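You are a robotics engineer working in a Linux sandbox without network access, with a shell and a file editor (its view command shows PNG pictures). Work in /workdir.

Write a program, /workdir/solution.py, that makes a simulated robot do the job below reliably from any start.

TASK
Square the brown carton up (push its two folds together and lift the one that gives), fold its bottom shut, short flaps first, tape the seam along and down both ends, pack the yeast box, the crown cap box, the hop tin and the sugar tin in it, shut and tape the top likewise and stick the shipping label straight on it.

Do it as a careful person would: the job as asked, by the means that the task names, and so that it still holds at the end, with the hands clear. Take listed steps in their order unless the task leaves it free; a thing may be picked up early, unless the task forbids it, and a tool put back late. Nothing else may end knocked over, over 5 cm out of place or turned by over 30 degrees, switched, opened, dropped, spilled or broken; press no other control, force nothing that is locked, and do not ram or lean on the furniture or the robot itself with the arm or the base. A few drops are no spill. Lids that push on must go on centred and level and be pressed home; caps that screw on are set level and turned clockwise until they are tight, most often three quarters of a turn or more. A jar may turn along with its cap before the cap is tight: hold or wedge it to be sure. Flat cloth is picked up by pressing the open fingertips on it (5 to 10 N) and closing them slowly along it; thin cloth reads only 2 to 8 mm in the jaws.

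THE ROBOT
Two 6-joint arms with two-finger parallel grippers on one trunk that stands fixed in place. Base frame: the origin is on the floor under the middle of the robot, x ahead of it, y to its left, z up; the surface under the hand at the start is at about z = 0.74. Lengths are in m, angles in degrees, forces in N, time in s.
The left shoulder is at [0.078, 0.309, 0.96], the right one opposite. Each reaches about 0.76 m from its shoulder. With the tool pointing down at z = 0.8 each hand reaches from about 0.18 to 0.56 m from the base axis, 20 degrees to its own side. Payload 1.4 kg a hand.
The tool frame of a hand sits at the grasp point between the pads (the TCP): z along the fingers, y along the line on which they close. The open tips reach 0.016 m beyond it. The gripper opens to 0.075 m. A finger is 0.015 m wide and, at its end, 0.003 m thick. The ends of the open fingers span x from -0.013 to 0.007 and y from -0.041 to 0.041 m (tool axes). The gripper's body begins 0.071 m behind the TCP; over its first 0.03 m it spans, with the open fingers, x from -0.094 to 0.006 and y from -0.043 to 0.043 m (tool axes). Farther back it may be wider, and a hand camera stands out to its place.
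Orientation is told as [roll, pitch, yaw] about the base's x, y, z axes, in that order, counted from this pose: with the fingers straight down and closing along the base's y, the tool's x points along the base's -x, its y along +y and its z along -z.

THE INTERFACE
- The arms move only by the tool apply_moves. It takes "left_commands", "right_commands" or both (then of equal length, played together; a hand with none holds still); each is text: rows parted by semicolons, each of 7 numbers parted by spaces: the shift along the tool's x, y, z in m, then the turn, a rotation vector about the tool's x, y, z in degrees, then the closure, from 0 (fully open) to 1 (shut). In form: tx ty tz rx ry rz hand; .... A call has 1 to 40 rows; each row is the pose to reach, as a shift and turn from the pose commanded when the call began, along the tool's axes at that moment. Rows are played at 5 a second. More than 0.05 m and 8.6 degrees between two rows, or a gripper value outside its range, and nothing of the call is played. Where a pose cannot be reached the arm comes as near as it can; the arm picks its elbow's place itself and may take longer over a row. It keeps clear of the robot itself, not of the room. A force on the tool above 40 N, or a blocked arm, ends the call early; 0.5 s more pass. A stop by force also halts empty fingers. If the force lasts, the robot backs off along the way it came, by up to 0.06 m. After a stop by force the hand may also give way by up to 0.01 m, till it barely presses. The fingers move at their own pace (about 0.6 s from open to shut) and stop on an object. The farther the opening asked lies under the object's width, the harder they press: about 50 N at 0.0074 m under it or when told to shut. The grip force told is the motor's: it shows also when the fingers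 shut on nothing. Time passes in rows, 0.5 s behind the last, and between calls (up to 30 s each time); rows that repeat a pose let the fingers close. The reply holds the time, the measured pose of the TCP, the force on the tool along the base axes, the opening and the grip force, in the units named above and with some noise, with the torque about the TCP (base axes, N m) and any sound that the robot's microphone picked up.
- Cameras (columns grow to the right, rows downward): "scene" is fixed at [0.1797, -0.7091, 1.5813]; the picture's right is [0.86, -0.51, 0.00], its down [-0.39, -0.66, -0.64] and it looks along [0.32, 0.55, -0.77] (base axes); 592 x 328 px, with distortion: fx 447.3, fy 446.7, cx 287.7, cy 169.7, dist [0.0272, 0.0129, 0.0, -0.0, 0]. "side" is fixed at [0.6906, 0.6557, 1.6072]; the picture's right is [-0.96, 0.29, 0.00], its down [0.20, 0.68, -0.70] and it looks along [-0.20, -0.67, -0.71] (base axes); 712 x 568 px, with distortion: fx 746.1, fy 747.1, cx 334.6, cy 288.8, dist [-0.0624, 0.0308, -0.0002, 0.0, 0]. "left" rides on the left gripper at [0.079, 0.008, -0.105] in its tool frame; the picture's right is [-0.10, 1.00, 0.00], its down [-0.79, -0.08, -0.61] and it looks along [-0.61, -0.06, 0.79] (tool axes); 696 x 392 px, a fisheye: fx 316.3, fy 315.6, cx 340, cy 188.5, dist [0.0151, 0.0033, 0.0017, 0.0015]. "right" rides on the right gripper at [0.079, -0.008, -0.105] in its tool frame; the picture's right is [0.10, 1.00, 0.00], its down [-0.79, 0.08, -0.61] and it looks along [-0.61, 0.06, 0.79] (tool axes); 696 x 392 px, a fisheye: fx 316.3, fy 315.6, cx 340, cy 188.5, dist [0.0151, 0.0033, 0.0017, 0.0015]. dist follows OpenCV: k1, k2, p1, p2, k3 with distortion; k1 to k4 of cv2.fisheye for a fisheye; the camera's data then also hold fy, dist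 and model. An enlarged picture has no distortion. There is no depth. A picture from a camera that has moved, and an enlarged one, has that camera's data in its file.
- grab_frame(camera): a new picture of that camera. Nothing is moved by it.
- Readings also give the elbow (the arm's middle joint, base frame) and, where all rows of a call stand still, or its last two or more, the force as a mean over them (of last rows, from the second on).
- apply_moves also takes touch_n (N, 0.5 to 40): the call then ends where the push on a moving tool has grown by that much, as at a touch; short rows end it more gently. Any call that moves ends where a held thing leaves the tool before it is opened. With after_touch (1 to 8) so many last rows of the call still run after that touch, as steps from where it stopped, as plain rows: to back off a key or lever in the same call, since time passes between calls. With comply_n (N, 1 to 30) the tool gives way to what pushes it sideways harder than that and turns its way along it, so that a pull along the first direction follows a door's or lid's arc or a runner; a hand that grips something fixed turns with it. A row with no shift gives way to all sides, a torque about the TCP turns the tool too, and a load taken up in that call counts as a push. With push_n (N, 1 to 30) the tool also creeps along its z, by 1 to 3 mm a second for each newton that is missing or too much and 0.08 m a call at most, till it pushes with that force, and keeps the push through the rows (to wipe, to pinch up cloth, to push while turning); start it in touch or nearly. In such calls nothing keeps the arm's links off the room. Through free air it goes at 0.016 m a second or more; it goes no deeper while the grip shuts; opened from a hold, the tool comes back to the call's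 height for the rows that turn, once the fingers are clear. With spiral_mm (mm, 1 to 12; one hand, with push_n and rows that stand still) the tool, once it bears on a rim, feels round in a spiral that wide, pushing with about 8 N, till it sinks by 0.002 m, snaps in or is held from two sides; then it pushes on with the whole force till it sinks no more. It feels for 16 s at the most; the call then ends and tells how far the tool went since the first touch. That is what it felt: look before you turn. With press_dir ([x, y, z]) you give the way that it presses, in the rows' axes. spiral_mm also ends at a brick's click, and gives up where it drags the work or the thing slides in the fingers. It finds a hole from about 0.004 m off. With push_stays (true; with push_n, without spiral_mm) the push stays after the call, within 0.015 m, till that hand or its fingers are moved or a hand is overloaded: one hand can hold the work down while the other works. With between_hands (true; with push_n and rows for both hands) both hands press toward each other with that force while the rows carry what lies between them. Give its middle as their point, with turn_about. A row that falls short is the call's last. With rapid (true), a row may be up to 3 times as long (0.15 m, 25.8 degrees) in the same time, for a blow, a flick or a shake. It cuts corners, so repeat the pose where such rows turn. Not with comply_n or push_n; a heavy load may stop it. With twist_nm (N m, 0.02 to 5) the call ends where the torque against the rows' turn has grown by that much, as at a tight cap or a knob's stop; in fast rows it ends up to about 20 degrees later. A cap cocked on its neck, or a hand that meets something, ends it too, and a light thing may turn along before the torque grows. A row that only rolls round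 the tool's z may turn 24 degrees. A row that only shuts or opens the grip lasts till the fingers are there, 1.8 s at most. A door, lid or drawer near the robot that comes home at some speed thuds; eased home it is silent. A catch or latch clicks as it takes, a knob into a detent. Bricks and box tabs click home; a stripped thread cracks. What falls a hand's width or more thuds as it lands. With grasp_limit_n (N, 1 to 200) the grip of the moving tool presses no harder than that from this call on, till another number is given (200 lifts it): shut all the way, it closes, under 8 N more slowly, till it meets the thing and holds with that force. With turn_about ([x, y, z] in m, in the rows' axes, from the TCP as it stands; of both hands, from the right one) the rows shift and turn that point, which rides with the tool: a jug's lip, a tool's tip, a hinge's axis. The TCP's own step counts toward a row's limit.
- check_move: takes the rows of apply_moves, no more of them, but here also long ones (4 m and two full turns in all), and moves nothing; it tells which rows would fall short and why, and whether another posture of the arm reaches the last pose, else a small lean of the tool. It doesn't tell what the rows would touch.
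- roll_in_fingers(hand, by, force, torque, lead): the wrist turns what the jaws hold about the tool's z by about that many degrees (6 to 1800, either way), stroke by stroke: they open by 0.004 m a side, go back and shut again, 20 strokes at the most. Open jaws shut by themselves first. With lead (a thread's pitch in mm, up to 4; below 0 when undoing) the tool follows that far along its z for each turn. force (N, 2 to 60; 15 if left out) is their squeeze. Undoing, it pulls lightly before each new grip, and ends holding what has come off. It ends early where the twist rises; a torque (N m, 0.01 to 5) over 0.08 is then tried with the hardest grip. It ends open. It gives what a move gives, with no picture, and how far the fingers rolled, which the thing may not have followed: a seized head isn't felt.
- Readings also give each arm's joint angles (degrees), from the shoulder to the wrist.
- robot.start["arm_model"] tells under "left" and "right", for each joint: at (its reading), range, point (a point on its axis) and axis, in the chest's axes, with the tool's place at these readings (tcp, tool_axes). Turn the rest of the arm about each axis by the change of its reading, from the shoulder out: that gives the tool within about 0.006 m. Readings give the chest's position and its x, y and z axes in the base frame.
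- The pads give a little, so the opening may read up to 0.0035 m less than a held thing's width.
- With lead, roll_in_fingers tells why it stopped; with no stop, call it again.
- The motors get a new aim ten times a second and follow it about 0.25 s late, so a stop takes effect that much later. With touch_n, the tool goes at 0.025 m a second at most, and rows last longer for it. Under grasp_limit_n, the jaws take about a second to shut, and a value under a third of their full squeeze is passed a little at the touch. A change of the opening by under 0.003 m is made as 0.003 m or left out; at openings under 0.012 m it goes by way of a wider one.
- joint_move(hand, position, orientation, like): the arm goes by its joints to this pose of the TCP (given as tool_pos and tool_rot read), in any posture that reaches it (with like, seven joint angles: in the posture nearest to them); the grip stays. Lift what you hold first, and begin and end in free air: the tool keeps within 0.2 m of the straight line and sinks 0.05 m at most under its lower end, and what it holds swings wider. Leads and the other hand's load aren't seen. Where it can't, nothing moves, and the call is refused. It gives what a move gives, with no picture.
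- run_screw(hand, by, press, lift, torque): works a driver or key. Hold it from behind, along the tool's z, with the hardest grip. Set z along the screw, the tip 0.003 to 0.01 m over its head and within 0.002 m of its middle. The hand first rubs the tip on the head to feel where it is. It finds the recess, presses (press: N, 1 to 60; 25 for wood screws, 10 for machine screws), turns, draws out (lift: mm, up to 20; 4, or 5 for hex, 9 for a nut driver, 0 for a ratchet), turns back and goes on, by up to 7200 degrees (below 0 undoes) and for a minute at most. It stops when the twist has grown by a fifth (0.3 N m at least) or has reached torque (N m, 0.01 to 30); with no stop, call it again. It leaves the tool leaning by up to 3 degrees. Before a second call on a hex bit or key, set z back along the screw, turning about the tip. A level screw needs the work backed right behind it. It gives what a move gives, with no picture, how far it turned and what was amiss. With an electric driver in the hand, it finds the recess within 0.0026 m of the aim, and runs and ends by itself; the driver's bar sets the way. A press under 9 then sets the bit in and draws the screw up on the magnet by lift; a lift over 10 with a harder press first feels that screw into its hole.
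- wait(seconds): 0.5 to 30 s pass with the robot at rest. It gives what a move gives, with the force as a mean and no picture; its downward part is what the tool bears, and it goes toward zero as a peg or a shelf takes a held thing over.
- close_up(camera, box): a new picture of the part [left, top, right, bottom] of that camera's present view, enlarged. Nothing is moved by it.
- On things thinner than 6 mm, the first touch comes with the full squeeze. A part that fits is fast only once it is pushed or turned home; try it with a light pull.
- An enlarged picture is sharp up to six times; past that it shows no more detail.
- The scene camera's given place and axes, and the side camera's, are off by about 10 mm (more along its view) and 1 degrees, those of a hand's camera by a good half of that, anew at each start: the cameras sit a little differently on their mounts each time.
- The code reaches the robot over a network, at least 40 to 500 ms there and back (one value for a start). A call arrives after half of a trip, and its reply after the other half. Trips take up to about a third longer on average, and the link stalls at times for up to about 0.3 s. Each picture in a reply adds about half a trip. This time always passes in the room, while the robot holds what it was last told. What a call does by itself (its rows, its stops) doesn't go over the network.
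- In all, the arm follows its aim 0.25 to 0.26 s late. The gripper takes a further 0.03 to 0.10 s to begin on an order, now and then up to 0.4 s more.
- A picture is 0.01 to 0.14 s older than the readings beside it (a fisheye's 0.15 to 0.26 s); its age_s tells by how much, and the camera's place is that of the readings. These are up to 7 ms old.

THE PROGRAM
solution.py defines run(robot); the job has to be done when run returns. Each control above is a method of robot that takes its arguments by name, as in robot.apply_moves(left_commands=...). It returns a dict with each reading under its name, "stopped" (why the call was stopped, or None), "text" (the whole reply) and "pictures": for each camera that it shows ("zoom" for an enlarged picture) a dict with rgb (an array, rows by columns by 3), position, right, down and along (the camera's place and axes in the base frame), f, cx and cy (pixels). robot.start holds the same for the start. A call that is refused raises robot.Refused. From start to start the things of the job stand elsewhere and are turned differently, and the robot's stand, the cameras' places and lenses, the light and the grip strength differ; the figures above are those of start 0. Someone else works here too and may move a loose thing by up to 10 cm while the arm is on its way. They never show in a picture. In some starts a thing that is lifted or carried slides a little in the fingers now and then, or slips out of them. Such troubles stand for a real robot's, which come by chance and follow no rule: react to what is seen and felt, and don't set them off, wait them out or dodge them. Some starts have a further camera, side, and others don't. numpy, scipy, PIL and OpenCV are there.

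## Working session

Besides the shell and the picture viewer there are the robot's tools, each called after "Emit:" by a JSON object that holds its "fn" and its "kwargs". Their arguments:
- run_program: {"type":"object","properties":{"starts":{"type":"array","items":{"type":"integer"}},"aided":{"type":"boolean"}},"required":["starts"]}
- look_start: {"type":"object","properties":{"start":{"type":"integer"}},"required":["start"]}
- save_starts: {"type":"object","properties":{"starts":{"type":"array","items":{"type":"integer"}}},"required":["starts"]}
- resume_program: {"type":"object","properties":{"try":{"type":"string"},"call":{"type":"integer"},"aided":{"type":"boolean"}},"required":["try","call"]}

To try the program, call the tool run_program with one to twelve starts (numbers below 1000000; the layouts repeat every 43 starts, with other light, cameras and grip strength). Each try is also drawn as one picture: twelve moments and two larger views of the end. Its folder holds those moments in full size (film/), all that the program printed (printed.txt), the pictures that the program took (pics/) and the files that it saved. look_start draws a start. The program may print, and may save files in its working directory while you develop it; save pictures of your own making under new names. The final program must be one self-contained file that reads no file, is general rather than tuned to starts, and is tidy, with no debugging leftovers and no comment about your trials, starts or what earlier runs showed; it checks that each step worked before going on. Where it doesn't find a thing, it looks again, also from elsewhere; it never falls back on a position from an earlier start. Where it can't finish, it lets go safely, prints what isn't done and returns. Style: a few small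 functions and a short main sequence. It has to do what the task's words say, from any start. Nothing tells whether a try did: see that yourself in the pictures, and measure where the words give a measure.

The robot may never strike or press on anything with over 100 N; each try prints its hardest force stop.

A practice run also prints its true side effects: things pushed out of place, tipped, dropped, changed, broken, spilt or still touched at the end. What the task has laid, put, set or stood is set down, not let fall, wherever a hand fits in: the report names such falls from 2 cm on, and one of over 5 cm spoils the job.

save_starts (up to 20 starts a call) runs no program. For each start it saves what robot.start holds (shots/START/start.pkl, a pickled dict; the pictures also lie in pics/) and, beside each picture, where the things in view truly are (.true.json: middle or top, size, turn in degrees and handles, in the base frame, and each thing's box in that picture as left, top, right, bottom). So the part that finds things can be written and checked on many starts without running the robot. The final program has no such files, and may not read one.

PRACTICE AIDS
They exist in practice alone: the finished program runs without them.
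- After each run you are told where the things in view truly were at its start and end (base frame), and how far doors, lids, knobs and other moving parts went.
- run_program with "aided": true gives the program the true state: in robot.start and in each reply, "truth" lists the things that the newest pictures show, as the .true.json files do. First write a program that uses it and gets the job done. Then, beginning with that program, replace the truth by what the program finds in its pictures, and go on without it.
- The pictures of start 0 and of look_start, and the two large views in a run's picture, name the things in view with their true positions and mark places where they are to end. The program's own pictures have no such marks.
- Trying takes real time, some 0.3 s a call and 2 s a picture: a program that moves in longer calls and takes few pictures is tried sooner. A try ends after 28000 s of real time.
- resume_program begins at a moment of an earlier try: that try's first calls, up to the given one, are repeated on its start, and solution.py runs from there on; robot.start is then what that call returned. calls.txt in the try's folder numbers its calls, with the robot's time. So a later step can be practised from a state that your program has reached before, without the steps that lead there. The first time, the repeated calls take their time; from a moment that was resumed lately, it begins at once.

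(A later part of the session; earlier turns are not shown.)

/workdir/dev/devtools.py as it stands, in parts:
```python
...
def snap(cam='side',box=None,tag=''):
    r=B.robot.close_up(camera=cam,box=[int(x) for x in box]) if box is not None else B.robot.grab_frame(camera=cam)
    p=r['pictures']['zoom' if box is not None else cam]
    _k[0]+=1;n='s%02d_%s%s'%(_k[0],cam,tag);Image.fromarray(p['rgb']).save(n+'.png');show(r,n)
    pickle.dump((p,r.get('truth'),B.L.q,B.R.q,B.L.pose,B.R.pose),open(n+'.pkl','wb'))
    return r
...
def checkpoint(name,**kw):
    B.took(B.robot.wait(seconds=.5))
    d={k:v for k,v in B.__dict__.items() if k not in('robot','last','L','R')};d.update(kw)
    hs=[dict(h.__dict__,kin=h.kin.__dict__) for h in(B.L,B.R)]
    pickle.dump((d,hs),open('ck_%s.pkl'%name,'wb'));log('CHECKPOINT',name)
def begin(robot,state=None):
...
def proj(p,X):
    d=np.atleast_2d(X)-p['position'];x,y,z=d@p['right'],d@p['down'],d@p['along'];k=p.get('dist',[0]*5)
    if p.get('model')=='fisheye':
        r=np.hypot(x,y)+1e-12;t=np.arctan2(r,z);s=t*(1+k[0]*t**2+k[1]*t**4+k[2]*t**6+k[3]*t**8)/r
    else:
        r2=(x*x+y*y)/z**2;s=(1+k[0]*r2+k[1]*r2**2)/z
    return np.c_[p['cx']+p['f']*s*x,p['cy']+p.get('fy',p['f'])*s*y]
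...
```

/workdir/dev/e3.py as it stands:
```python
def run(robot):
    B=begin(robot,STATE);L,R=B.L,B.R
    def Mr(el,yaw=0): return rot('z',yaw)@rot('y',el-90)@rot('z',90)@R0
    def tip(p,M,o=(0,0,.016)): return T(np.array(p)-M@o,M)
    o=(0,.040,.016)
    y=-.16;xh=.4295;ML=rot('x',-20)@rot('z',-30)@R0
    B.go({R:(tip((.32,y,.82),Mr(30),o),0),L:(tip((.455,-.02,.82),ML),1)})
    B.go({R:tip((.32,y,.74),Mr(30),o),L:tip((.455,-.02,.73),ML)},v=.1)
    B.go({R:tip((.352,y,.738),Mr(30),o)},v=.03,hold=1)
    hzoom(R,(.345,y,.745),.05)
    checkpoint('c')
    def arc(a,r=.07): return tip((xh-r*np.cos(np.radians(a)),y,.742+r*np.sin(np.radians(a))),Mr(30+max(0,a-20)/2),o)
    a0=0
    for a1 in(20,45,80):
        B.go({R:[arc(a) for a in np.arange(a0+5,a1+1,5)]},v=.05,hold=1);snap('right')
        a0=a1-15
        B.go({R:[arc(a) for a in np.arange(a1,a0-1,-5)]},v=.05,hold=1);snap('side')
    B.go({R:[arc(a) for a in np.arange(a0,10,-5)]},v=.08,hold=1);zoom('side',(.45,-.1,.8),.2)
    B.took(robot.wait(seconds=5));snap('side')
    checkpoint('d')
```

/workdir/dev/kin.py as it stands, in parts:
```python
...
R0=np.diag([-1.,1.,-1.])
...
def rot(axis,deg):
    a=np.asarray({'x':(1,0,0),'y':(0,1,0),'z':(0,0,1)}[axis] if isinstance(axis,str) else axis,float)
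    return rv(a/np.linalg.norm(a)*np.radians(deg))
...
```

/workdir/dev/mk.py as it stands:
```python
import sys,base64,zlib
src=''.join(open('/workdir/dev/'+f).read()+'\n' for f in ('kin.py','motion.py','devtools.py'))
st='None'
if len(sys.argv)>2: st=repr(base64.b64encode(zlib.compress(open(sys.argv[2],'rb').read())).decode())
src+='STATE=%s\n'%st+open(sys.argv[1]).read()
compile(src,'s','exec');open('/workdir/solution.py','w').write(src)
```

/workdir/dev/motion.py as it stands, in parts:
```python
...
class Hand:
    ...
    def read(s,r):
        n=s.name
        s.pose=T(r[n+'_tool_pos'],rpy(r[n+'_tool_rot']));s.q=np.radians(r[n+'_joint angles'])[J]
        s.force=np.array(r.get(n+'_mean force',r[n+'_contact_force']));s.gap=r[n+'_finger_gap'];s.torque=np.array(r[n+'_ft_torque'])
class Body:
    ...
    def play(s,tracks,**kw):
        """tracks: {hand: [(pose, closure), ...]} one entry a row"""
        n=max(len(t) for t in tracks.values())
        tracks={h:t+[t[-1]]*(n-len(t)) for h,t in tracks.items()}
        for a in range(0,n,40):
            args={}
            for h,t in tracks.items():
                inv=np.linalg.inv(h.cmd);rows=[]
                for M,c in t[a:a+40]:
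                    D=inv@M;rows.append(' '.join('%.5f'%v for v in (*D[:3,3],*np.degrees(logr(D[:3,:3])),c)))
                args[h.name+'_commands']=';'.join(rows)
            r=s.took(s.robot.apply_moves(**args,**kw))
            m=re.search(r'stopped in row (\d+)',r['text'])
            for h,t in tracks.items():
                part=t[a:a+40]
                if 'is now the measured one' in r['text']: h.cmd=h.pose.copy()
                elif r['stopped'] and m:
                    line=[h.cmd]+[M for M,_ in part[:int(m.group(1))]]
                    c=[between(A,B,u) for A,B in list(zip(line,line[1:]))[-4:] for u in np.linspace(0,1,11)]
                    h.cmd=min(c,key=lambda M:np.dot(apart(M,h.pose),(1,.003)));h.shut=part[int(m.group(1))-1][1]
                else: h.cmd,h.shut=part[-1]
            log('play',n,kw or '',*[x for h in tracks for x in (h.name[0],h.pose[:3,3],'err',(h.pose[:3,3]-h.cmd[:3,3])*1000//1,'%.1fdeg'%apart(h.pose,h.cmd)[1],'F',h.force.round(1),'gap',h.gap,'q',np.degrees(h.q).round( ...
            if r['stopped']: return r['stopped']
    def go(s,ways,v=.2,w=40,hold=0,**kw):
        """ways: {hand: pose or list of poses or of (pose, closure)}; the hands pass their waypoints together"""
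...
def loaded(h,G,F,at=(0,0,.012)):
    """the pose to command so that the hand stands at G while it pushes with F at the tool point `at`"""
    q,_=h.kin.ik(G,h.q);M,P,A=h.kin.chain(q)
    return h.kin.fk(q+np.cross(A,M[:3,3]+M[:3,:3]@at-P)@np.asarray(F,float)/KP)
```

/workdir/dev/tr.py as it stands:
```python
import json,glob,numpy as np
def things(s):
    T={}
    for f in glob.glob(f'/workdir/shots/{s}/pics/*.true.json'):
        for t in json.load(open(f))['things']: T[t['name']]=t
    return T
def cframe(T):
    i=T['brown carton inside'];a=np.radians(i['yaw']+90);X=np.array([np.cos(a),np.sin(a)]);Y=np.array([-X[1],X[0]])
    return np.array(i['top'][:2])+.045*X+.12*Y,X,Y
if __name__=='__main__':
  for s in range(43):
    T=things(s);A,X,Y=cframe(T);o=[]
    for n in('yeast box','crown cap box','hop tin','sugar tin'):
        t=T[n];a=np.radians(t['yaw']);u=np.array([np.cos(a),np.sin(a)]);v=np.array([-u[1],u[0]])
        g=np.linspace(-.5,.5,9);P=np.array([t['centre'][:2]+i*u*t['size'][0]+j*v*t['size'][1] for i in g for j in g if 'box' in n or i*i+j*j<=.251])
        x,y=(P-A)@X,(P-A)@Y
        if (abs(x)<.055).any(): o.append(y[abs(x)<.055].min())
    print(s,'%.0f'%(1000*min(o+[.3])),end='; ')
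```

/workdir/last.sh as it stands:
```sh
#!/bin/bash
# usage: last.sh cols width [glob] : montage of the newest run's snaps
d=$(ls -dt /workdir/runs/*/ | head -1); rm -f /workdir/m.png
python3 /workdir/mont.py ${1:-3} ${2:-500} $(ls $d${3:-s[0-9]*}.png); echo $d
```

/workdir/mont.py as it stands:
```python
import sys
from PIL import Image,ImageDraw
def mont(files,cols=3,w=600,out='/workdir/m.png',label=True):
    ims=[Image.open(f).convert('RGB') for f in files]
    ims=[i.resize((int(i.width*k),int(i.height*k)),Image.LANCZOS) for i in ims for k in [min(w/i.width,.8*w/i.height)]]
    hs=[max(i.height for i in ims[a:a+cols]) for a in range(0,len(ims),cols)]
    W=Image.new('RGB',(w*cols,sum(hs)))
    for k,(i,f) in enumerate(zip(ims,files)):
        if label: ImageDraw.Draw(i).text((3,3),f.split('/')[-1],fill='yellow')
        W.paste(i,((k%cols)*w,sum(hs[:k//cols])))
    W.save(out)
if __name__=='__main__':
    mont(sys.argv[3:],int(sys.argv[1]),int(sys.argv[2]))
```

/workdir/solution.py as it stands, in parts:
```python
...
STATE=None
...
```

Emit:
{"fn": "run_program", "kwargs": {"starts": [5], "aided": true}}

```text
start 5: the program ran to its end; ended at 36 s after 23 calls; force stops 0; side effects: kit carton left is still touched; picture: runs/016_start5/film.png
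truly, at the start (base frame, m): brown carton middle [0.48, -0.025, 0.742], turned -90.0 degrees; yeast box middle [0.635, 0.355, 0.755], turned -146.0 degrees; brown carton inside top [0.435, -0.025, 0.828], turned -90.0 degrees; crown cap box middle [0.475, 0.292, 0.76], turned 67.0 degrees; hop tin middle [0.674, 0.058, 0.76], turned -66.0 degrees; sugar tin middle [0.636, 0.208, 0.759], turned 87.0 degrees; shipping label middle [0.665, -0.38, 0.815], turned -90.0 degrees; brown carton back bottom flap middle [0.386, -0.195, 0.752], turned to 0.0 degrees (shut 90.0, open 0.0); brown carton front bottom flap middle [0.386, -0.025, 0.742], turned to 0.0 degrees (shut 90.0, open 0.0); brown carton left bottom flap middle [0.39, 0.01, 0.749], turned to 0.0 degrees (shut 90.0, open 0.0); brown carton right bottom flap middle [0.39, -0.23, 0.745], turned to -0.0 degrees (shut 90.0, open 0.0); brown carton back wall middle [0.48, -0.195, 0.752], turned to 178.0 degrees (shut 90.0, open 0.0); brown carton left wall middle [0.48, 0.01, 0.749], turned to 2.0 degrees (shut 90.0, open 0.0); brown carton right wall middle [0.48, -0.23, 0.745], turned to 2.0 degrees (shut 90.0, open 0.0); brown carton back top flap middle [0.574, -0.195, 0.752], turned to 0.0 degrees (shut 90.0, open 0.0); brown carton front top flap middle [0.574, -0.025, 0.742], turned to 0.0 degrees (shut 90.0, open 0.0)
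truly, at the end (base frame, m): brown carton middle [0.48, -0.025, 0.742], turned -90.0 degrees; yeast box middle [0.635, 0.355, 0.755], turned -146.0 degrees; brown carton inside top [0.436, -0.025, 0.828], turned -90.0 degrees; crown cap box middle [0.475, 0.292, 0.76], turned 67.0 degrees; hop tin middle [0.674, 0.058, 0.76], turned -66.0 degrees; sugar tin middle [0.636, 0.208, 0.759], turned 87.0 degrees; shipping label middle [0.665, -0.38, 0.815], turned -90.0 degrees; brown carton left wall middle [0.48, 0.01, 0.749], turned to 2.0 degrees (shut 90.0, open 0.0); brown carton front bottom flap middle [0.386, -0.025, 0.742], turned to 0.0 degrees (shut 90.0, open 0.0); brown carton left bottom flap middle [0.39, 0.01, 0.749], turned to 0.0 degrees (shut 90.0, open 0.0); brown carton back bottom flap middle [0.386, -0.195, 0.752], turned to 0.0 degrees (shut 90.0, open 0.0); brown carton right bottom flap middle [0.39, -0.23, 0.745], turned to -0.0 degrees (shut 90.0, open 0.0); brown carton left top flap middle [0.57, 0.01, 0.749], turned to 0.0 degrees (shut 90.0, open 0.0); brown carton front top flap middle [0.574, -0.025, 0.742], turned to -0.0 degrees (shut 90.0, open 0.0); brown carton back wall middle [0.48, -0.195, 0.752], turned to 178.0 degrees (shut 90.0, open 0.0); brown carton right wall middle [0.48, -0.231, 0.745], turned to 2.0 degrees (shut 90.0, open 0.0)
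truly, parts that move: brown carton back bottom flap turns from 90 (shut) to 0 (open) degrees: 0 at the start, 0 to 0 on the way, 0 at the end; brown carton front bottom flap turns from 90 (shut) to 0 (open) degrees: 0 at the start, 0 to 0.1 on the way, 0 at the end; brown carton left bottom flap turns from 90 (shut) to 0 (open) degrees: 0 at the start, 0 to 0 on the way, 0 at the end; brown carton right bottom flap turns from 90 (shut) to 0 (open) degrees: -0 at the start, -0 to -0 on the way, -0 at the end; brown carton back wall turns from 90 (shut) to 0 (open) degrees: 178 at the start, 178 to 178 on the way, 178 at the end; brown carton left wall turns from 90 (shut) to 0 (open) degrees: 2 at the start, 2 to 2 on the way, 2 at the end; brown carton right wall turns from 90 (shut) to 0 (open) degrees: 2 at the start, 2 to 2 on the way, 2 at the end; brown carton back top flap turns from 90 (shut) to 0 (open) degrees: 0 at the start, 0 to 0 on the way, 0 at the end
```

```bash
cd /workdir; cut -c1-300 runs/016_start5/log.txt | head -12; ./last.sh 3 520 's0[1-6]*'
```

```text
[1 4s] play 15  r [ 0.326 -0.159  0.863] err [-1.  1.  0.] 0.5deg F [1.  1.7 0.4] gap 0.075 q [ 56   7 158 -29 136 -52] l [ 0.456 -0.012  0.837] err [1. 2. 2.] 0.3deg F [-12.    6.8  -1.4] gap 0.0 q [32 60 48 61 73  4]
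[2 5s] play 5  r [ 0.325 -0.161  0.797] err [-2. -1. 14.] 0.4deg F [ 0.1 -0.2  1.5] gap 0.075 q [ 56  31 160 -53 136 -52] l [ 0.458 -0.015  0.768] err [ 3. -1. 22.] 0.5deg F [ 6.2 -2.1  6.4] gap 0.0 q [32 65 55 49 73  4] right hand out of reach, approached as far as the arm can: row 5 (row 5: the ar
[3 7s] play 7  r [ 0.356 -0.161  0.796] err [-2. -2. 15.] 0.5deg F [-0.1 -0.6  1. ] gap 0.075 q [ 50  33 156 -56 132 -59]
[4 7s]    s01_right brown carton [0.48, -0.025, 0.742] y-90.0 t0; bw 178.0; lw 2.0; rw 2.0
[5 7s]    s02_rightz brown carton [0.48, -0.025, 0.742] y-90.0 t0; bw 178.0; lw 2.0; rw 2.0
[6 10s] CHECKPOINT c
[7 12s] play 6  r [ 0.369 -0.161  0.822] err [-2. -1. 13.] 0.4deg F [-0.9 -0.1 -1.1] gap 0.075 q [ 48  25 155 -49 130 -60]
[8 12s]    s03_right brown carton [0.48, -0.025, 0.742] y-90.0 t0; bw 178.0; lw 2.0; rw 2.0
[9 14s] play 5  r [ 0.367 -0.161  0.806] err [ 0. -1. 15.] 0.3deg F [0.4 0.  0.9] gap 0.075 q [ 48  30 155 -54 130 -60]
[10 14s]    s04_side brown carton [0.48, -0.025, 0.742] y-90.0 t0; bw 178.0; lw 2.0; rw 2.0
[11 17s] play 9  r [ 0.394 -0.162  0.845] err [-2. -2. 13.] 0.5deg F [-0.2  0.2 -1. ] gap 0.075 q [ 41  14 143 -16 119 -60]
[12 17s]    s05_right brown carton [0.48, -0.025, 0.742] y-90.0 t0; bw 178.0; lw 2.0; rw 2.0
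/workdir/runs/016_start5/
```

View /workdir/m.png

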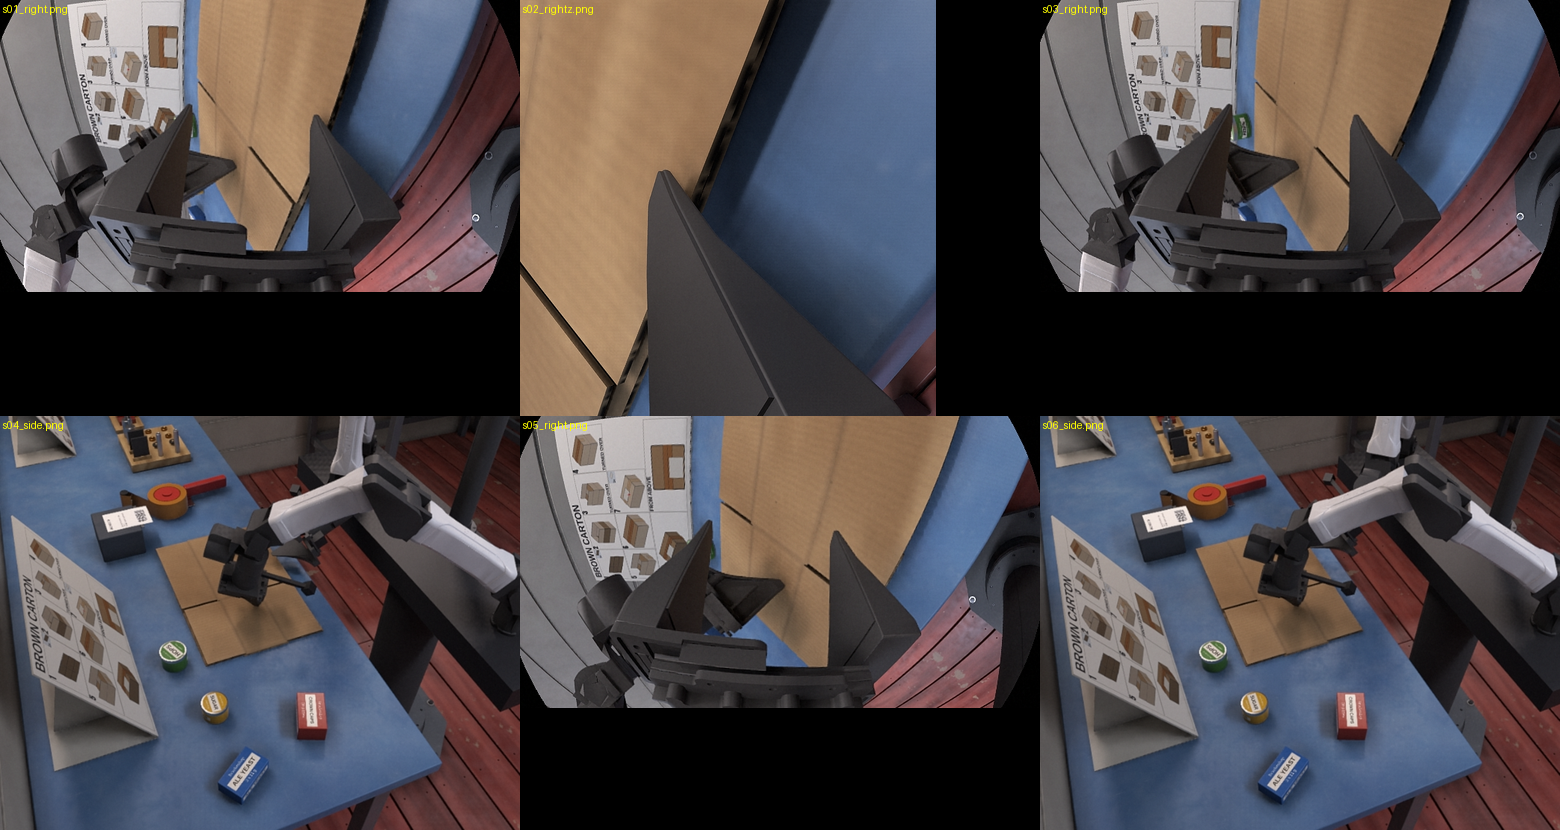

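```bash
cd /workdir; sed -n 2p runs/016_start5/log.txt | cut -c220-; python3 - <<'E'
import pickle
st=pickle.load(open('/workdir/shots/5/start.pkl','rb'))
print(st.keys()); print(st['text'][:100]); print(st['arm_model']['right'].keys())
E
```

```text
] right hand out of reach, approached as far as the arm can: row 5 (row 5: the arm would meet the robot's body; short by 0.015 m and 0.0 degrees)
dict_keys(['stopped', 'text', 'time_s', 'left_tool_pos', 'left_tool_rot', 'left_contact_force', 'left_ft_torque', 'left_finger_gap', 'left_grip_force', 'left_joint angles', 'left_elbow', 'right_tool_pos', 'right_tool_rot', 'right_contact_force', 'right_ft_torque', 'right_finger_gap', 'right_grip_force', 'right_joint angles', 'right_elbow', 'chest position', 'chest axes', 'pictures', 'arm_model'])
time_s: 0.0
left_tool_pos: [0.3081, 0.5439, 0.9583]
left_tool_rot: [1.2, 0.0, 0.2]
left_contact_forc
dict_keys(['at', 'range', 'point', 'axis', 'slides', 'tcp', 'tool_axes'])
```

View /workdir/runs/016_start5/s04_side.png

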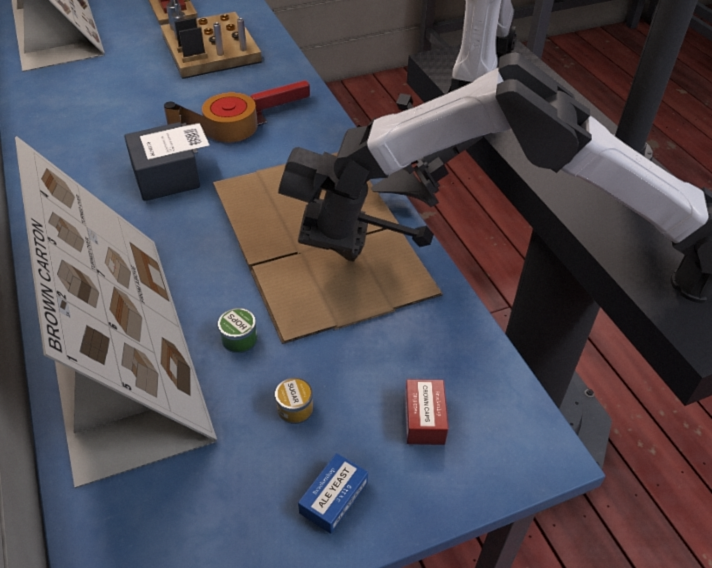

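```bash
cd /workdir/dev; python3 - <<'E'
s=open('motion.py').read()
s=s.replace("if 'is now the measured one' in r['text']: h.cmd","if 'is now the measured one' in r['text'] or h.name+' hand out of reach' in r['text']: h.cmd")
open('motion.py','w').write(s)
s=open('e3.py').read()
s=s.replace('Mr(30','Mr(45').replace("max(0,a-20)/2","max(0,a-35)/2")
open('e3.py','w').write(s)
E
python3 mk.py e3.py; python3 dry.py 5
```

```text
dry ok: 23 calls, 29 s
```

Emit:
{"fn": "run_program", "kwargs": {"starts": [5], "aided": true}}

```text
start 5: the program ran to its end; ended at 36 s after 23 calls; force stops 0; side effects: kit carton left is still touched; picture: runs/017_start5/film.png
truly, at the start (base frame, m): brown carton middle [0.48, -0.025, 0.742], turned -90.0 degrees; yeast box middle [0.635, 0.355, 0.755], turned -146.0 degrees; brown carton inside top [0.435, -0.025, 0.828], turned -90.0 degrees; crown cap box middle [0.475, 0.292, 0.76], turned 67.0 degrees; hop tin middle [0.674, 0.058, 0.76], turned -66.0 degrees; sugar tin middle [0.636, 0.208, 0.759], turned 87.0 degrees; shipping label middle [0.665, -0.38, 0.815], turned -90.0 degrees; brown carton back bottom flap middle [0.386, -0.195, 0.752], turned to 0.0 degrees (shut 90.0, open 0.0); brown carton front bottom flap middle [0.386, -0.025, 0.742], turned to 0.0 degrees (shut 90.0, open 0.0); brown carton left bottom flap middle [0.39, 0.01, 0.749], turned to 0.0 degrees (shut 90.0, open 0.0); brown carton right bottom flap middle [0.39, -0.23, 0.745], turned to -0.0 degrees (shut 90.0, open 0.0); brown carton back wall middle [0.48, -0.195, 0.752], turned to 178.0 degrees (shut 90.0, open 0.0); brown carton left wall middle [0.48, 0.01, 0.749], turned to 2.0 degrees (shut 90.0, open 0.0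); brown carton right wall middle [0.48, -0.23, 0.745], turned to 2.0 degrees (shut 90.0, open 0.0); brown carton back top flap middle [0.574, -0.195, 0.752], turned to 0.0 degrees (shut 90.0, open 0.0); brown carton front top flap middle [0.574, -0.025, 0.742], turned to 0.0 degrees (shut 90.0, open 0.0)
truly, at the end (base frame, m): brown carton middle [0.484, -0.027, 0.742], turned -88.0 degrees; yeast box middle [0.635, 0.355, 0.755], turned -146.0 degrees; brown carton inside top [0.44, -0.029, 0.828], turned -88.0 degrees; crown cap box middle [0.475, 0.292, 0.76], turned 67.0 degrees; hop tin middle [0.674, 0.058, 0.76], turned -66.0 degrees; sugar tin middle [0.636, 0.208, 0.759], turned 87.0 degrees; shipping label middle [0.665, -0.38, 0.815], turned -90.0 degrees; brown carton left wall middle [0.483, 0.008, 0.749], turned to 2.0 degrees (shut 90.0, open 0.0); brown carton back bottom flap middle [0.397, -0.2, 0.752], turned to -0.4 degrees (shut 90.0, open 0.0); brown carton front bottom flap middle [0.391, -0.03, 0.742], turned to 0.0 degrees (shut 90.0, open 0.0); brown carton left bottom flap middle [0.393, 0.005, 0.749], turned to 0.0 degrees (shut 90.0, open 0.0); brown carton right bottom flap middle [0.402, -0.235, 0.745], turned to -0.1 degrees (shut 90.0, open 0.0); brown carton left top flap middle [0.573, 0.011, 0.749], turned to 0.0 degrees (shut 90.0, open 0.0); brown carton front top flap middle [0.578, -0.024, 0.742], turned to 0.0 degrees (shut 90.0, open 0.0); brown carton back wall middle [0.491, -0.197, 0.752], turned to 178.0 degrees (shut 90.0, open 0.0); brown carton right wall middle [0.492, -0.232, 0.745], turned to 2.0 degrees (shut 90.0, open 0.0)
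truly, parts that move: brown carton back bottom flap turns from 90 (shut) to 0 (open) degrees: 0 at the start, -0.4 to 0 on the way, -0.4 at the end; brown carton front bottom flap turns from 90 (shut) to 0 (open) degrees: 0 at the start, 0 to 0.1 on the way, 0 at the end; brown carton left bottom flap turns from 90 (shut) to 0 (open) degrees: 0 at the start, 0 to 0 on the way, 0 at the end; brown carton right bottom flap turns from 90 (shut) to 0 (open) degrees: -0 at the start, -0.1 to -0 on the way, -0.1 at the end; brown carton back wall turns from 90 (shut) to 0 (open) degrees: 178 at the start, 178 to 178 on the way, 178 at the end; brown carton left wall turns from 90 (shut) to 0 (open) degrees: 2 at the start, 2 to 2 on the way, 2 at the end; brown carton right wall turns from 90 (shut) to 0 (open) degrees: 2 at the start, 2 to 2 on the way, 2 at the end; brown carton back top flap turns from 90 (shut) to 0 (open) degrees: 0 at the start, 0 to 0 on the way, 0 at the end
```

```bash
cd /workdir; cut -c1-250 runs/017_start5/log.txt; ./last.sh 4 400 's0[2-9]*'
```

```text
[1 4s] play 15  r [ 0.337 -0.161  0.859] err [-1. -2. -1.] 0.6deg F [ 2.9  5.1 -2.6] gap 0.075 q [ 49   3 148  -4 122 -50] l [ 0.456 -0.013  0.837] err [1. 1. 1.] 0.2deg F [-12.3   7.1  -1.4] gap 0.0 q [33 60 48 61 73  4]
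[2 5s] play 5  r [ 0.337 -0.16   0.781] err [-1.  0.  1.] 0.2deg F [-0.1 -0.2  4.5] gap 0.075 q [ 49  24 152 -29 123 -50] l [ 0.457 -0.016  0.767] err [ 1. -2. 22.] 0.3deg F [-1.9  2.7  7.6] gap 0.0 q [33 65 55 49 73  4]
[3 7s] play 7  r [ 0.365 -0.162  0.777] err [-5. -2. -1.] 0.7deg F [-2.4 -0.6  2.8] gap 0.075 q [ 44  27 148 -30 120 -55]
[4 7s]    s01_right brown carton [0.48, -0.025, 0.742] y-90.0 t0; bw 178.0; lw 2.0; rw 2.0
[5 7s]    s02_rightz brown carton [0.48, -0.025, 0.742] y-90.0 t0; bw 178.0; lw 2.0; rw 2.0
[6 10s] CHECKPOINT c
[7 12s] play 6  r [ 0.377 -0.161  0.801] err [-4. -2. -5.] 1.0deg F [-0.1  0.2 -1.9] gap 0.075 q [ 42  21 146 -22 118 -57]
[8 12s]    s03_right brown carton [0.484, -0.027, 0.742] y-88.0 t0; bw 178.0; lw 2.0; rw 2.0
[9 14s] play 5  r [ 0.378 -0.16   0.789] err [0. 0. 1.] 0.2deg F [ 0.2 -0.8  1.7] gap 0.075 q [ 43  25 146 -27 118 -57]
[10 14s]    s04_side brown carton [0.484, -0.027, 0.742] y-88.0 t0; bw 178.0; lw 2.0; rw 2.0
[11 17s] play 9  r [ 0.398 -0.161  0.827] err [-2. -2. -3.] 0.5deg F [-0.3  0.2 -1.1] gap 0.075 q [ 38  17 138  -8 114 -59]
[12 17s]    s05_right brown carton [0.484, -0.027, 0.742] y-88.0 t0; bw 178.0; lw 2.0; rw 2.0
[13 19s] play 5  r [ 0.387 -0.16   0.818] err [0. 0. 1.] 0.1deg F [-0.3 -0.1  0.8] gap 0.075 q [ 41  18 144 -19 118 -58]
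[14 19s]    s06_side brown carton [0.484, -0.027, 0.742] y-88.0 t0; bw 178.0; lw 2.0; rw 2.0
[15 22s] play 11  r [ 0.448 -0.161  0.843] err [-1. -1.  1.] 0.6deg F [-0.8 -0.6  0.6] gap 0.075 q [ 30  25 110  24 101 -62]
[16 22s]    s07_right brown carton [0.484, -0.027, 0.742] y-88.0 t0; bw 178.0; lw 2.0; rw 2.0
[17 24s] play 5  r [ 0.425 -0.161  0.837] err [-2. -1. -2.] 1.0deg F [2.7 0.3 0.3] gap 0.075 q [ 33  20 123  12 106 -61]
[18 24s]    s08_side brown carton [0.484, -0.027, 0.742] y-88.0 t0; bw 178.0; lw 2.0; rw 2.0
[19 28s] play 12  r [ 0.379 -0.16   0.801] err [0. 0. 1.] 0.1deg F [ 0.5 -1.2  0.8] gap 0.075 q [ 42  22 146 -24 118 -57]
[20 28s]    s09_side brown carton [0.484, -0.027, 0.742] y-88.0 t0; bw 178.0; lw 2.0; rw 2.0
[22 34s]    s10_side brown carton [0.484, -0.027, 0.742] y-88.0 t0; bw 178.0; lw 2.0; rw 2.0
[23 36s] CHECKPOINT d
/workdir/runs/017_start5/
```

```bash
cd /workdir; ./last.sh 3 520 's0[1-3]*'
```

```text
/workdir/runs/017_start5/
```

View /workdir/m.png

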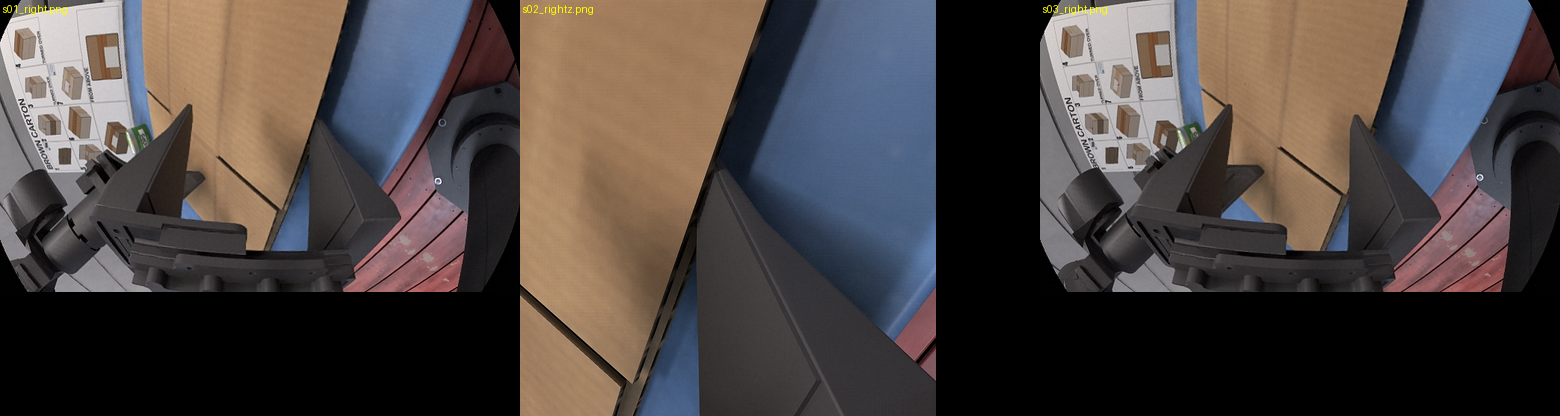

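```bash
cd /workdir/dev; cat > lay.py <<'E'
import cv2,numpy as np
from tr import *
W,H=200,150;S=150
im=np.full((6*H,8*W,3),255,np.uint8)
for s in range(43):
    T=things(s);ox,oy=(s%8)*W,(s//8)*H
    def px(p): return np.int32(np.c_[ox+W/2-S*np.atleast_2d(p)[:,1],oy+H-5-S*np.atleast_2d(p)[:,0]].round())
    def rect(t,col,sz=None):
        a=np.radians(t['yaw']);u=np.array([np.cos(a),np.sin(a)]);v=np.array([-u[1],u[0]]);sz=sz or t['size']
        cv2.fillPoly(im,[px([t['centre'][:2]+i*u*sz[0]/2+j*v*sz[1]/2 for i,j in((1,1),(1,-1),(-1,-1),(-1,1))])],col)
    cv2.rectangle(im,(ox,oy),(ox+W,oy+H),(0,0,0))
    A,X,Y=cframe(T)
    cv2.fillPoly(im,[px([A+.135*X,A-.135*X,A-.135*X-.41*Y,A+.135*X-.41*Y])],(110,160,200))
    for n,c in(('yeast box',(255,0,0)),('crown cap box',(0,0,255)),('hop tin',(0,160,0)),('sugar tin',(0,210,230)),('shipping label',(90,90,90))):
        if n in T: rect(T[n],c)
    for n in T:
        if 'gun' in n: rect(T[n],(0,120,255))
        elif not any(k in n for k in('carton','box','tin','label')): print(s,n,T[n].get('centre'))
    for y in(.3,-.3): cv2.circle(im,tuple(px([.06,y])[0].tolist()),3,(0,0,0),-1)
    for x in(.2,.4,.6): cv2.line(im,tuple(px([x,.02])[0].tolist()),tuple(px([x,-.02])[0].tolist()),(0,0,0))
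    cv2.putText(im,str(s),(ox+3,oy+14),0,.5,(0,0,0))
cv2.imwrite('/workdir/m.png',im)
E
python3 lay.py | head
```

```text
4 spacer tube [0.435, -0.745, 0.805]
4 cheek panel [0.495, -0.745, 0.805]
4 roller washer [0.38, -0.8, 0.778]
8 spacer tube [0.385, -0.695, 0.805]
15 spacer tube [0.435, -0.695, 0.805]
15 cheek panel [0.495, -0.695, 0.805]
15 roller washer [0.38, -0.75, 0.778]
33 spacer tube [0.385, -0.695, 0.805]
33 cheek panel [0.445, -0.695, 0.805]
34 spacer tube [0.385, -0.695, 0.805]
```

View /workdir/m.png

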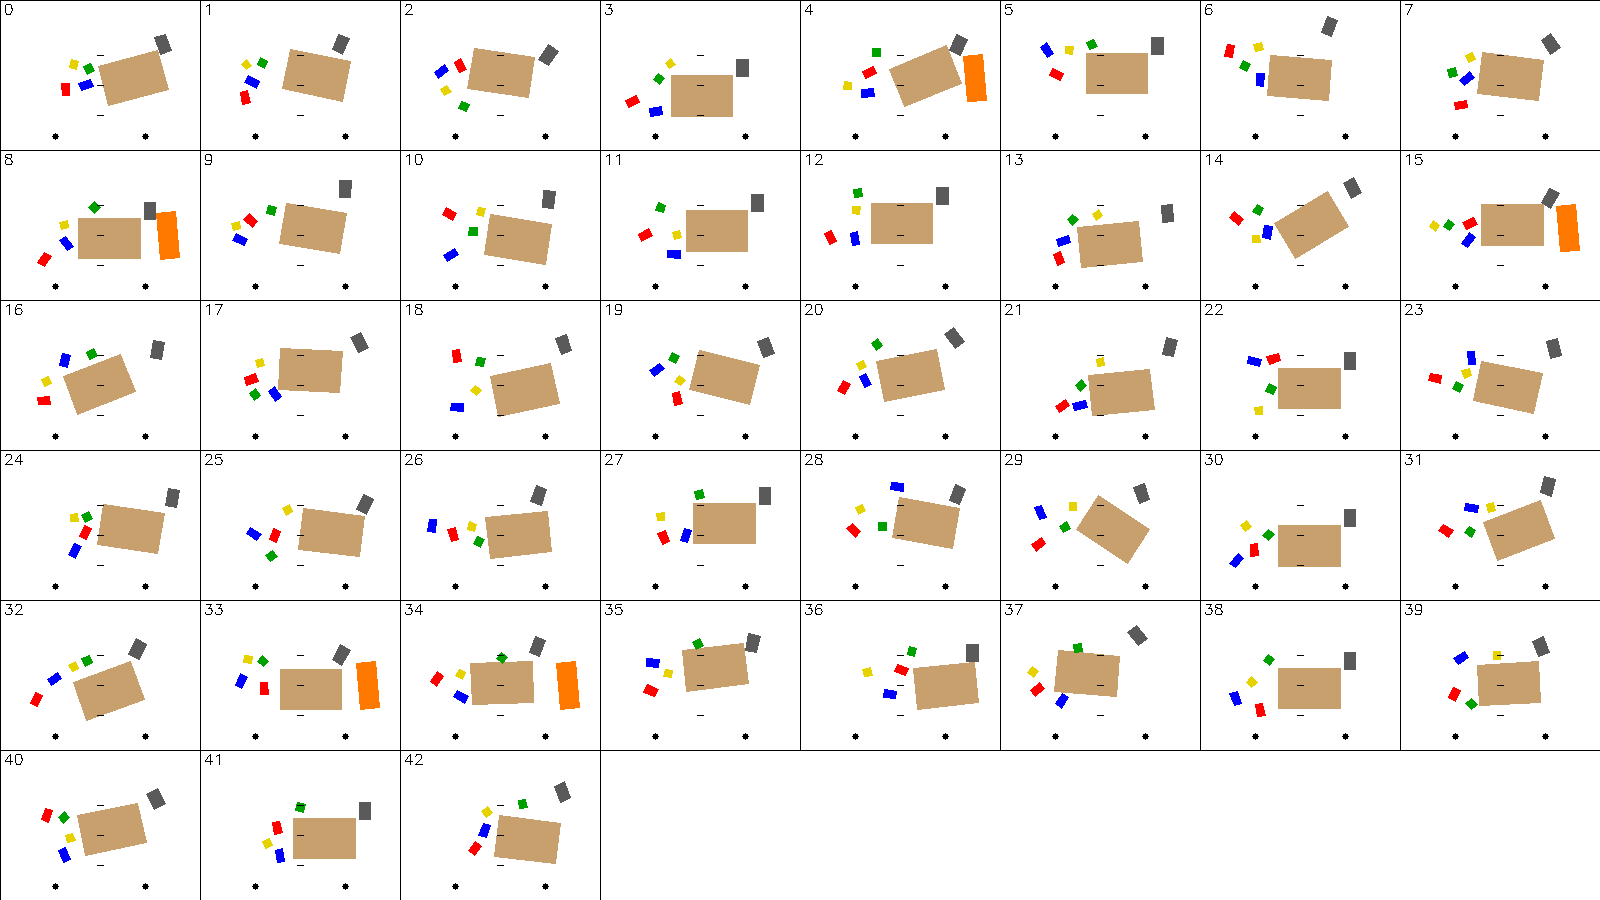

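```bash
cd /workdir/dev; cat > e3.py <<'E'
def run(robot):
    B=begin(robot,STATE);L,R=B.L,B.R
    def Ml(el,yaw=0): return rot('z',yaw)@rot('y',el-90)@rot('z',-90)@R0
    def tip(p,M,o=(0,0,.016)): return T(np.array(p)-M@o,M)
    o=(0,-.021,.016)
    y=-.165;xh=.4295;MR=rot('z',90)@R0
    B.go({L:[(tip((.32,.1,.9),Ml(45),o),.5),(tip((.32,y,.82),Ml(45),o),.5)],R:(tip((.485,y,.85),MR),1)})
    B.go({L:tip((.32,y,.74),Ml(45),o),R:loaded(R,tip((.485,y,.752),MR),(0,0,-12))},v=.1)
    B.go({L:tip((.352,y,.738),Ml(45),o)},v=.03,hold=1)
    checkpoint('c')
    p=snap('left')['pictures']['left'];u,v=proj(p,(L.pose@np.r_[o,1])[:3])[0]
    box=[u-90,v-60,u+90,v+60]
    for dx,dz in((0,0),(0,.005),(.003,.01),(.006,.015),(.009,.02),(.012,.026),(.015,.032),(.02,.04)):
        B.go({L:tip((.352+dx,y,.738+dz),Ml(45),o)},v=.03,hold=1);snap('left',box)
    checkpoint('d')
E
python3 mk.py e3.py; python3 dry.py 5
```

```text
dry ok: 22 calls, 19 s
```

Emit:
{"fn": "run_program", "kwargs": {"starts": [5], "aided": true}}

```text
start 5: the program ran to its end; ended at 26 s after 22 calls; force stops 0; side effects: kit carton back is still touched; picture: runs/018_start5/film.png
truly, at the start (base frame, m): brown carton middle [0.48, -0.025, 0.742], turned -90.0 degrees; yeast box middle [0.635, 0.355, 0.755], turned -146.0 degrees; brown carton inside top [0.435, -0.025, 0.828], turned -90.0 degrees; crown cap box middle [0.475, 0.292, 0.76], turned 67.0 degrees; hop tin middle [0.674, 0.058, 0.76], turned -66.0 degrees; sugar tin middle [0.636, 0.208, 0.759], turned 87.0 degrees; shipping label middle [0.665, -0.38, 0.815], turned -90.0 degrees; brown carton back bottom flap middle [0.386, -0.195, 0.752], turned to 0.0 degrees (shut 90.0, open 0.0); brown carton front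 bottom flap middle [0.386, -0.025, 0.742], turned to 0.0 degrees (shut 90.0, open 0.0); brown carton left bottom flap middle [0.39, 0.01, 0.749], turned to 0.0 degrees (shut 90.0, open 0.0); brown carton right bottom flap middle [0.39, -0.23, 0.745], turned to -0.0 degrees (shut 90.0, open 0.0); brown carton back wall middle [0.48, -0.195, 0.752], turned to 178.0 degrees (shut 90.0, open 0.0); brown carton left wall middle [0.48, 0.01, 0.749], turned to 2.0 degrees (shut 90.0, open 0.0); brown carton right wall middle [0.48, -0.23, 0.745], turned to 2.0 degrees (shut 90.0, open 0.0); brown carton back top flap middle [0.574, -0.195, 0.752], turned to 0.0 degrees (shut 90.0, open 0.0); brown carton front top flap middle [0.574, -0.025, 0.742], turned to 0.0 degrees (shut 90.0, open 0.0)
truly, at the end (base frame, m): brown carton middle [0.48, -0.025, 0.746], turned -90.0 degrees; yeast box middle [0.635, 0.355, 0.755], turned -146.0 degrees; brown carton inside top [0.436, -0.028, 0.833], turned -90.0 degrees; crown cap box middle [0.475, 0.292, 0.76], turned 67.0 degrees; hop tin middle [0.674, 0.058, 0.76], turned -66.0 degrees; sugar tin middle [0.636, 0.208, 0.759], turned 87.0 degrees; shipping label middle [0.665, -0.38, 0.815], turned -90.0 degrees; brown carton back wall middle [0.48, -0.195, 0.75], turned to 178.0 degrees (shut 90.0, open 0.0); brown carton back bottom flap middle [0.386, -0.195, 0.75], turned to 0.1 degrees (shut 90.0, open 0.0); brown carton right wall middle [0.48, -0.23, 0.742], turned to 2.0 degrees (shut 90.0, open 0.0); brown carton right bottom flap middle [0.39, -0.23, 0.742], turned to 0.0 degrees (shut 90.0, open 0.0); brown carton back top flap middle [0.574, -0.195, 0.75], turned to 0.0 degrees (shut 90.0, open 0.0); brown carton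 front bottom flap middle [0.386, -0.025, 0.746], turned to 0.0 degrees (shut 90.0, open 0.0); brown carton front top flap middle [0.574, -0.025, 0.746], turned to 0.0 degrees (shut 90.0, open 0.0); brown carton left wall middle [0.48, 0.01, 0.754], turned to 2.0 degrees (shut 90.0, open 0.0); brown carton left bottom flap middle [0.39, 0.01, 0.754], turned to 0.0 degrees (shut 90.0, open 0.0)
truly, parts that move: brown carton back bottom flap turns from 90 (shut) to 0 (open) degrees: 0 at the start, 0 to 0.1 on the way, 0.1 at the end; brown carton front bottom flap turns from 90 (shut) to 0 (open) degrees: 0 at the start, 0 to 0 on the way, 0 at the end; brown carton left bottom flap turns from 90 (shut) to 0 (open) degrees: 0 at the start, 0 to 0 on the way, 0 at the end; brown carton right bottom flap turns from 90 (shut) to 0 (open) degrees: -0 at the start, -0 to -0 on the way, 0 at the end; brown carton back wall turns from 90 (shut) to 0 (open) degrees: 178 at the start, 178 to 178 on the way, 178 at the end; brown carton left wall turns from 90 (shut) to 0 (open) degrees: 2 at the start, 2 to 2 on the way, 2 at the end; brown carton right wall turns from 90 (shut) to 0 (open) degrees: 2 at the start, 2 to 2 on the way, 2 at the end; brown carton back top flap turns from 90 (shut) to 0 (open) degrees: 0 at the start, 0 to 0 on the way, 0 at the end
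```

```bash
cd /workdir; cut -c1-250 runs/018_start5/log.txt; ./last.sh 3 480
```

```text
[1 5s] play 20  l [ 0.323 -0.144  0.853] err [0. 0. 0.] 0.0deg F [ 1.2 -4.9 -0.8] gap 0.0381 q [ 73  58  59  47 133 -23] r [ 0.483 -0.165  0.868] err [-2.  0.  1.] 0.1deg F [-1.4 -0.7 -0.9] gap 0.0 q [ 23  46  66  68  90 -67] left hand out of reach, 
[2 7s] play 7  l [ 0.325 -0.162  0.779] err [ 1.  3. 13.] 1.2deg F [-3.2 14.4  6.2] gap 0.0748 q [ 74  71  51  43 134 -23] r [ 0.469 -0.166  0.766] err [ 5.  0. 33.] 1.7deg F [-4.4 -1.4 13.3] gap 0.0 q [ 23  54  76  53  89 -67]
[3 9s] play 7  l [ 0.343 -0.171  0.779] err [-13.  -7.  14.] 1.5deg F [-2.8  3.   2.5] gap 0.075 q [ 72  74  46  43 132 -26]
[4 10s] CHECKPOINT c
[5 10s]    s01_left brown carton [0.48, -0.025, 0.746] y-90.0 t2; bw 178.0; lw 2.0; rw 2.0
[6 12s] play 2  l [ 0.355 -0.167  0.779] err [-1. -3. 14.] 0.4deg F [-1.4  3.4  3.6] gap 0.075 q [ 71  74  46  42 132 -26]
[7 12s]    s02_left brown carton [0.48, -0.025, 0.746] y-90.0 t2; bw 178.0; lw 2.0; rw 2.0
[8 14s] play 2  l [ 0.355 -0.167  0.779] err [-1. -3.  9.] 0.4deg F [-3.7 11.6  3.8] gap 0.075 q [ 71  74  46  42 132 -26]
[9 14s]    s03_left brown carton [0.48, -0.025, 0.746] y-90.0 t2; bw 178.0; lw 2.0; rw 2.0
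[10 15s] play 2  l [ 0.358 -0.166  0.78 ] err [-1. -1.  5.] 0.2deg F [-1.   2.5  1.3] gap 0.075 q [ 70  74  46  42 132 -26]
[11 15s]    s04_left brown carton [0.48, -0.025, 0.746] y-90.0 t2; bw 178.0; lw 2.0; rw 2.0
[12 17s] play 2  l [ 0.361 -0.166  0.78 ] err [-1. -1.  0.] 0.2deg F [-1.2  3.4  1.4] gap 0.075 q [ 70  74  45  42 132 -27]
[13 17s]    s05_left brown carton [0.48, -0.025, 0.746] y-90.0 t2; bw 178.0; lw 2.0; rw 2.0
[14 19s] play 2  l [ 0.364 -0.164  0.782] err [-1.  0. -3.] 0.2deg F [-0.4  1.2 -0.3] gap 0.075 q [ 70  74  44  43 132 -27]
[15 19s]    s06_left brown carton [0.48, -0.025, 0.746] y-90.0 t2; bw 178.0; lw 2.0; rw 2.0
[16 20s] play 3  l [ 0.366 -0.164  0.787] err [-2.  0. -4.] 0.3deg F [-1.7  1.1 -0.5] gap 0.075 q [ 70  74  43  44 132 -28]
[17 20s]    s07_left brown carton [0.48, -0.025, 0.746] y-90.0 t2; bw 178.0; lw 2.0; rw 2.0
[18 22s] play 3  l [ 0.368 -0.163  0.789] err [-3.  1. -8.] 0.8deg F [-1.  -0.7 -0.8] gap 0.075 q [ 70  74  43  45 132 -28]
[19 22s]    s08_left brown carton [0.48, -0.025, 0.746] y-90.0 t2; bw 178.0; lw 2.0; rw 2.0
[20 24s] play 3  l [ 0.374 -0.164  0.797] err [-2.  1. -8.] 0.6deg F [-0.4  0.9 -0.5] gap 0.075 q [ 69  74  41  46 131 -29]
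[21 24s]    s09_left brown carton [0.48, -0.025, 0.746] y-90.0 t2; bw 178.0; lw 2.0; rw 2.0
[22 26s] CHECKPOINT d
/workdir/runs/018_start5/
```

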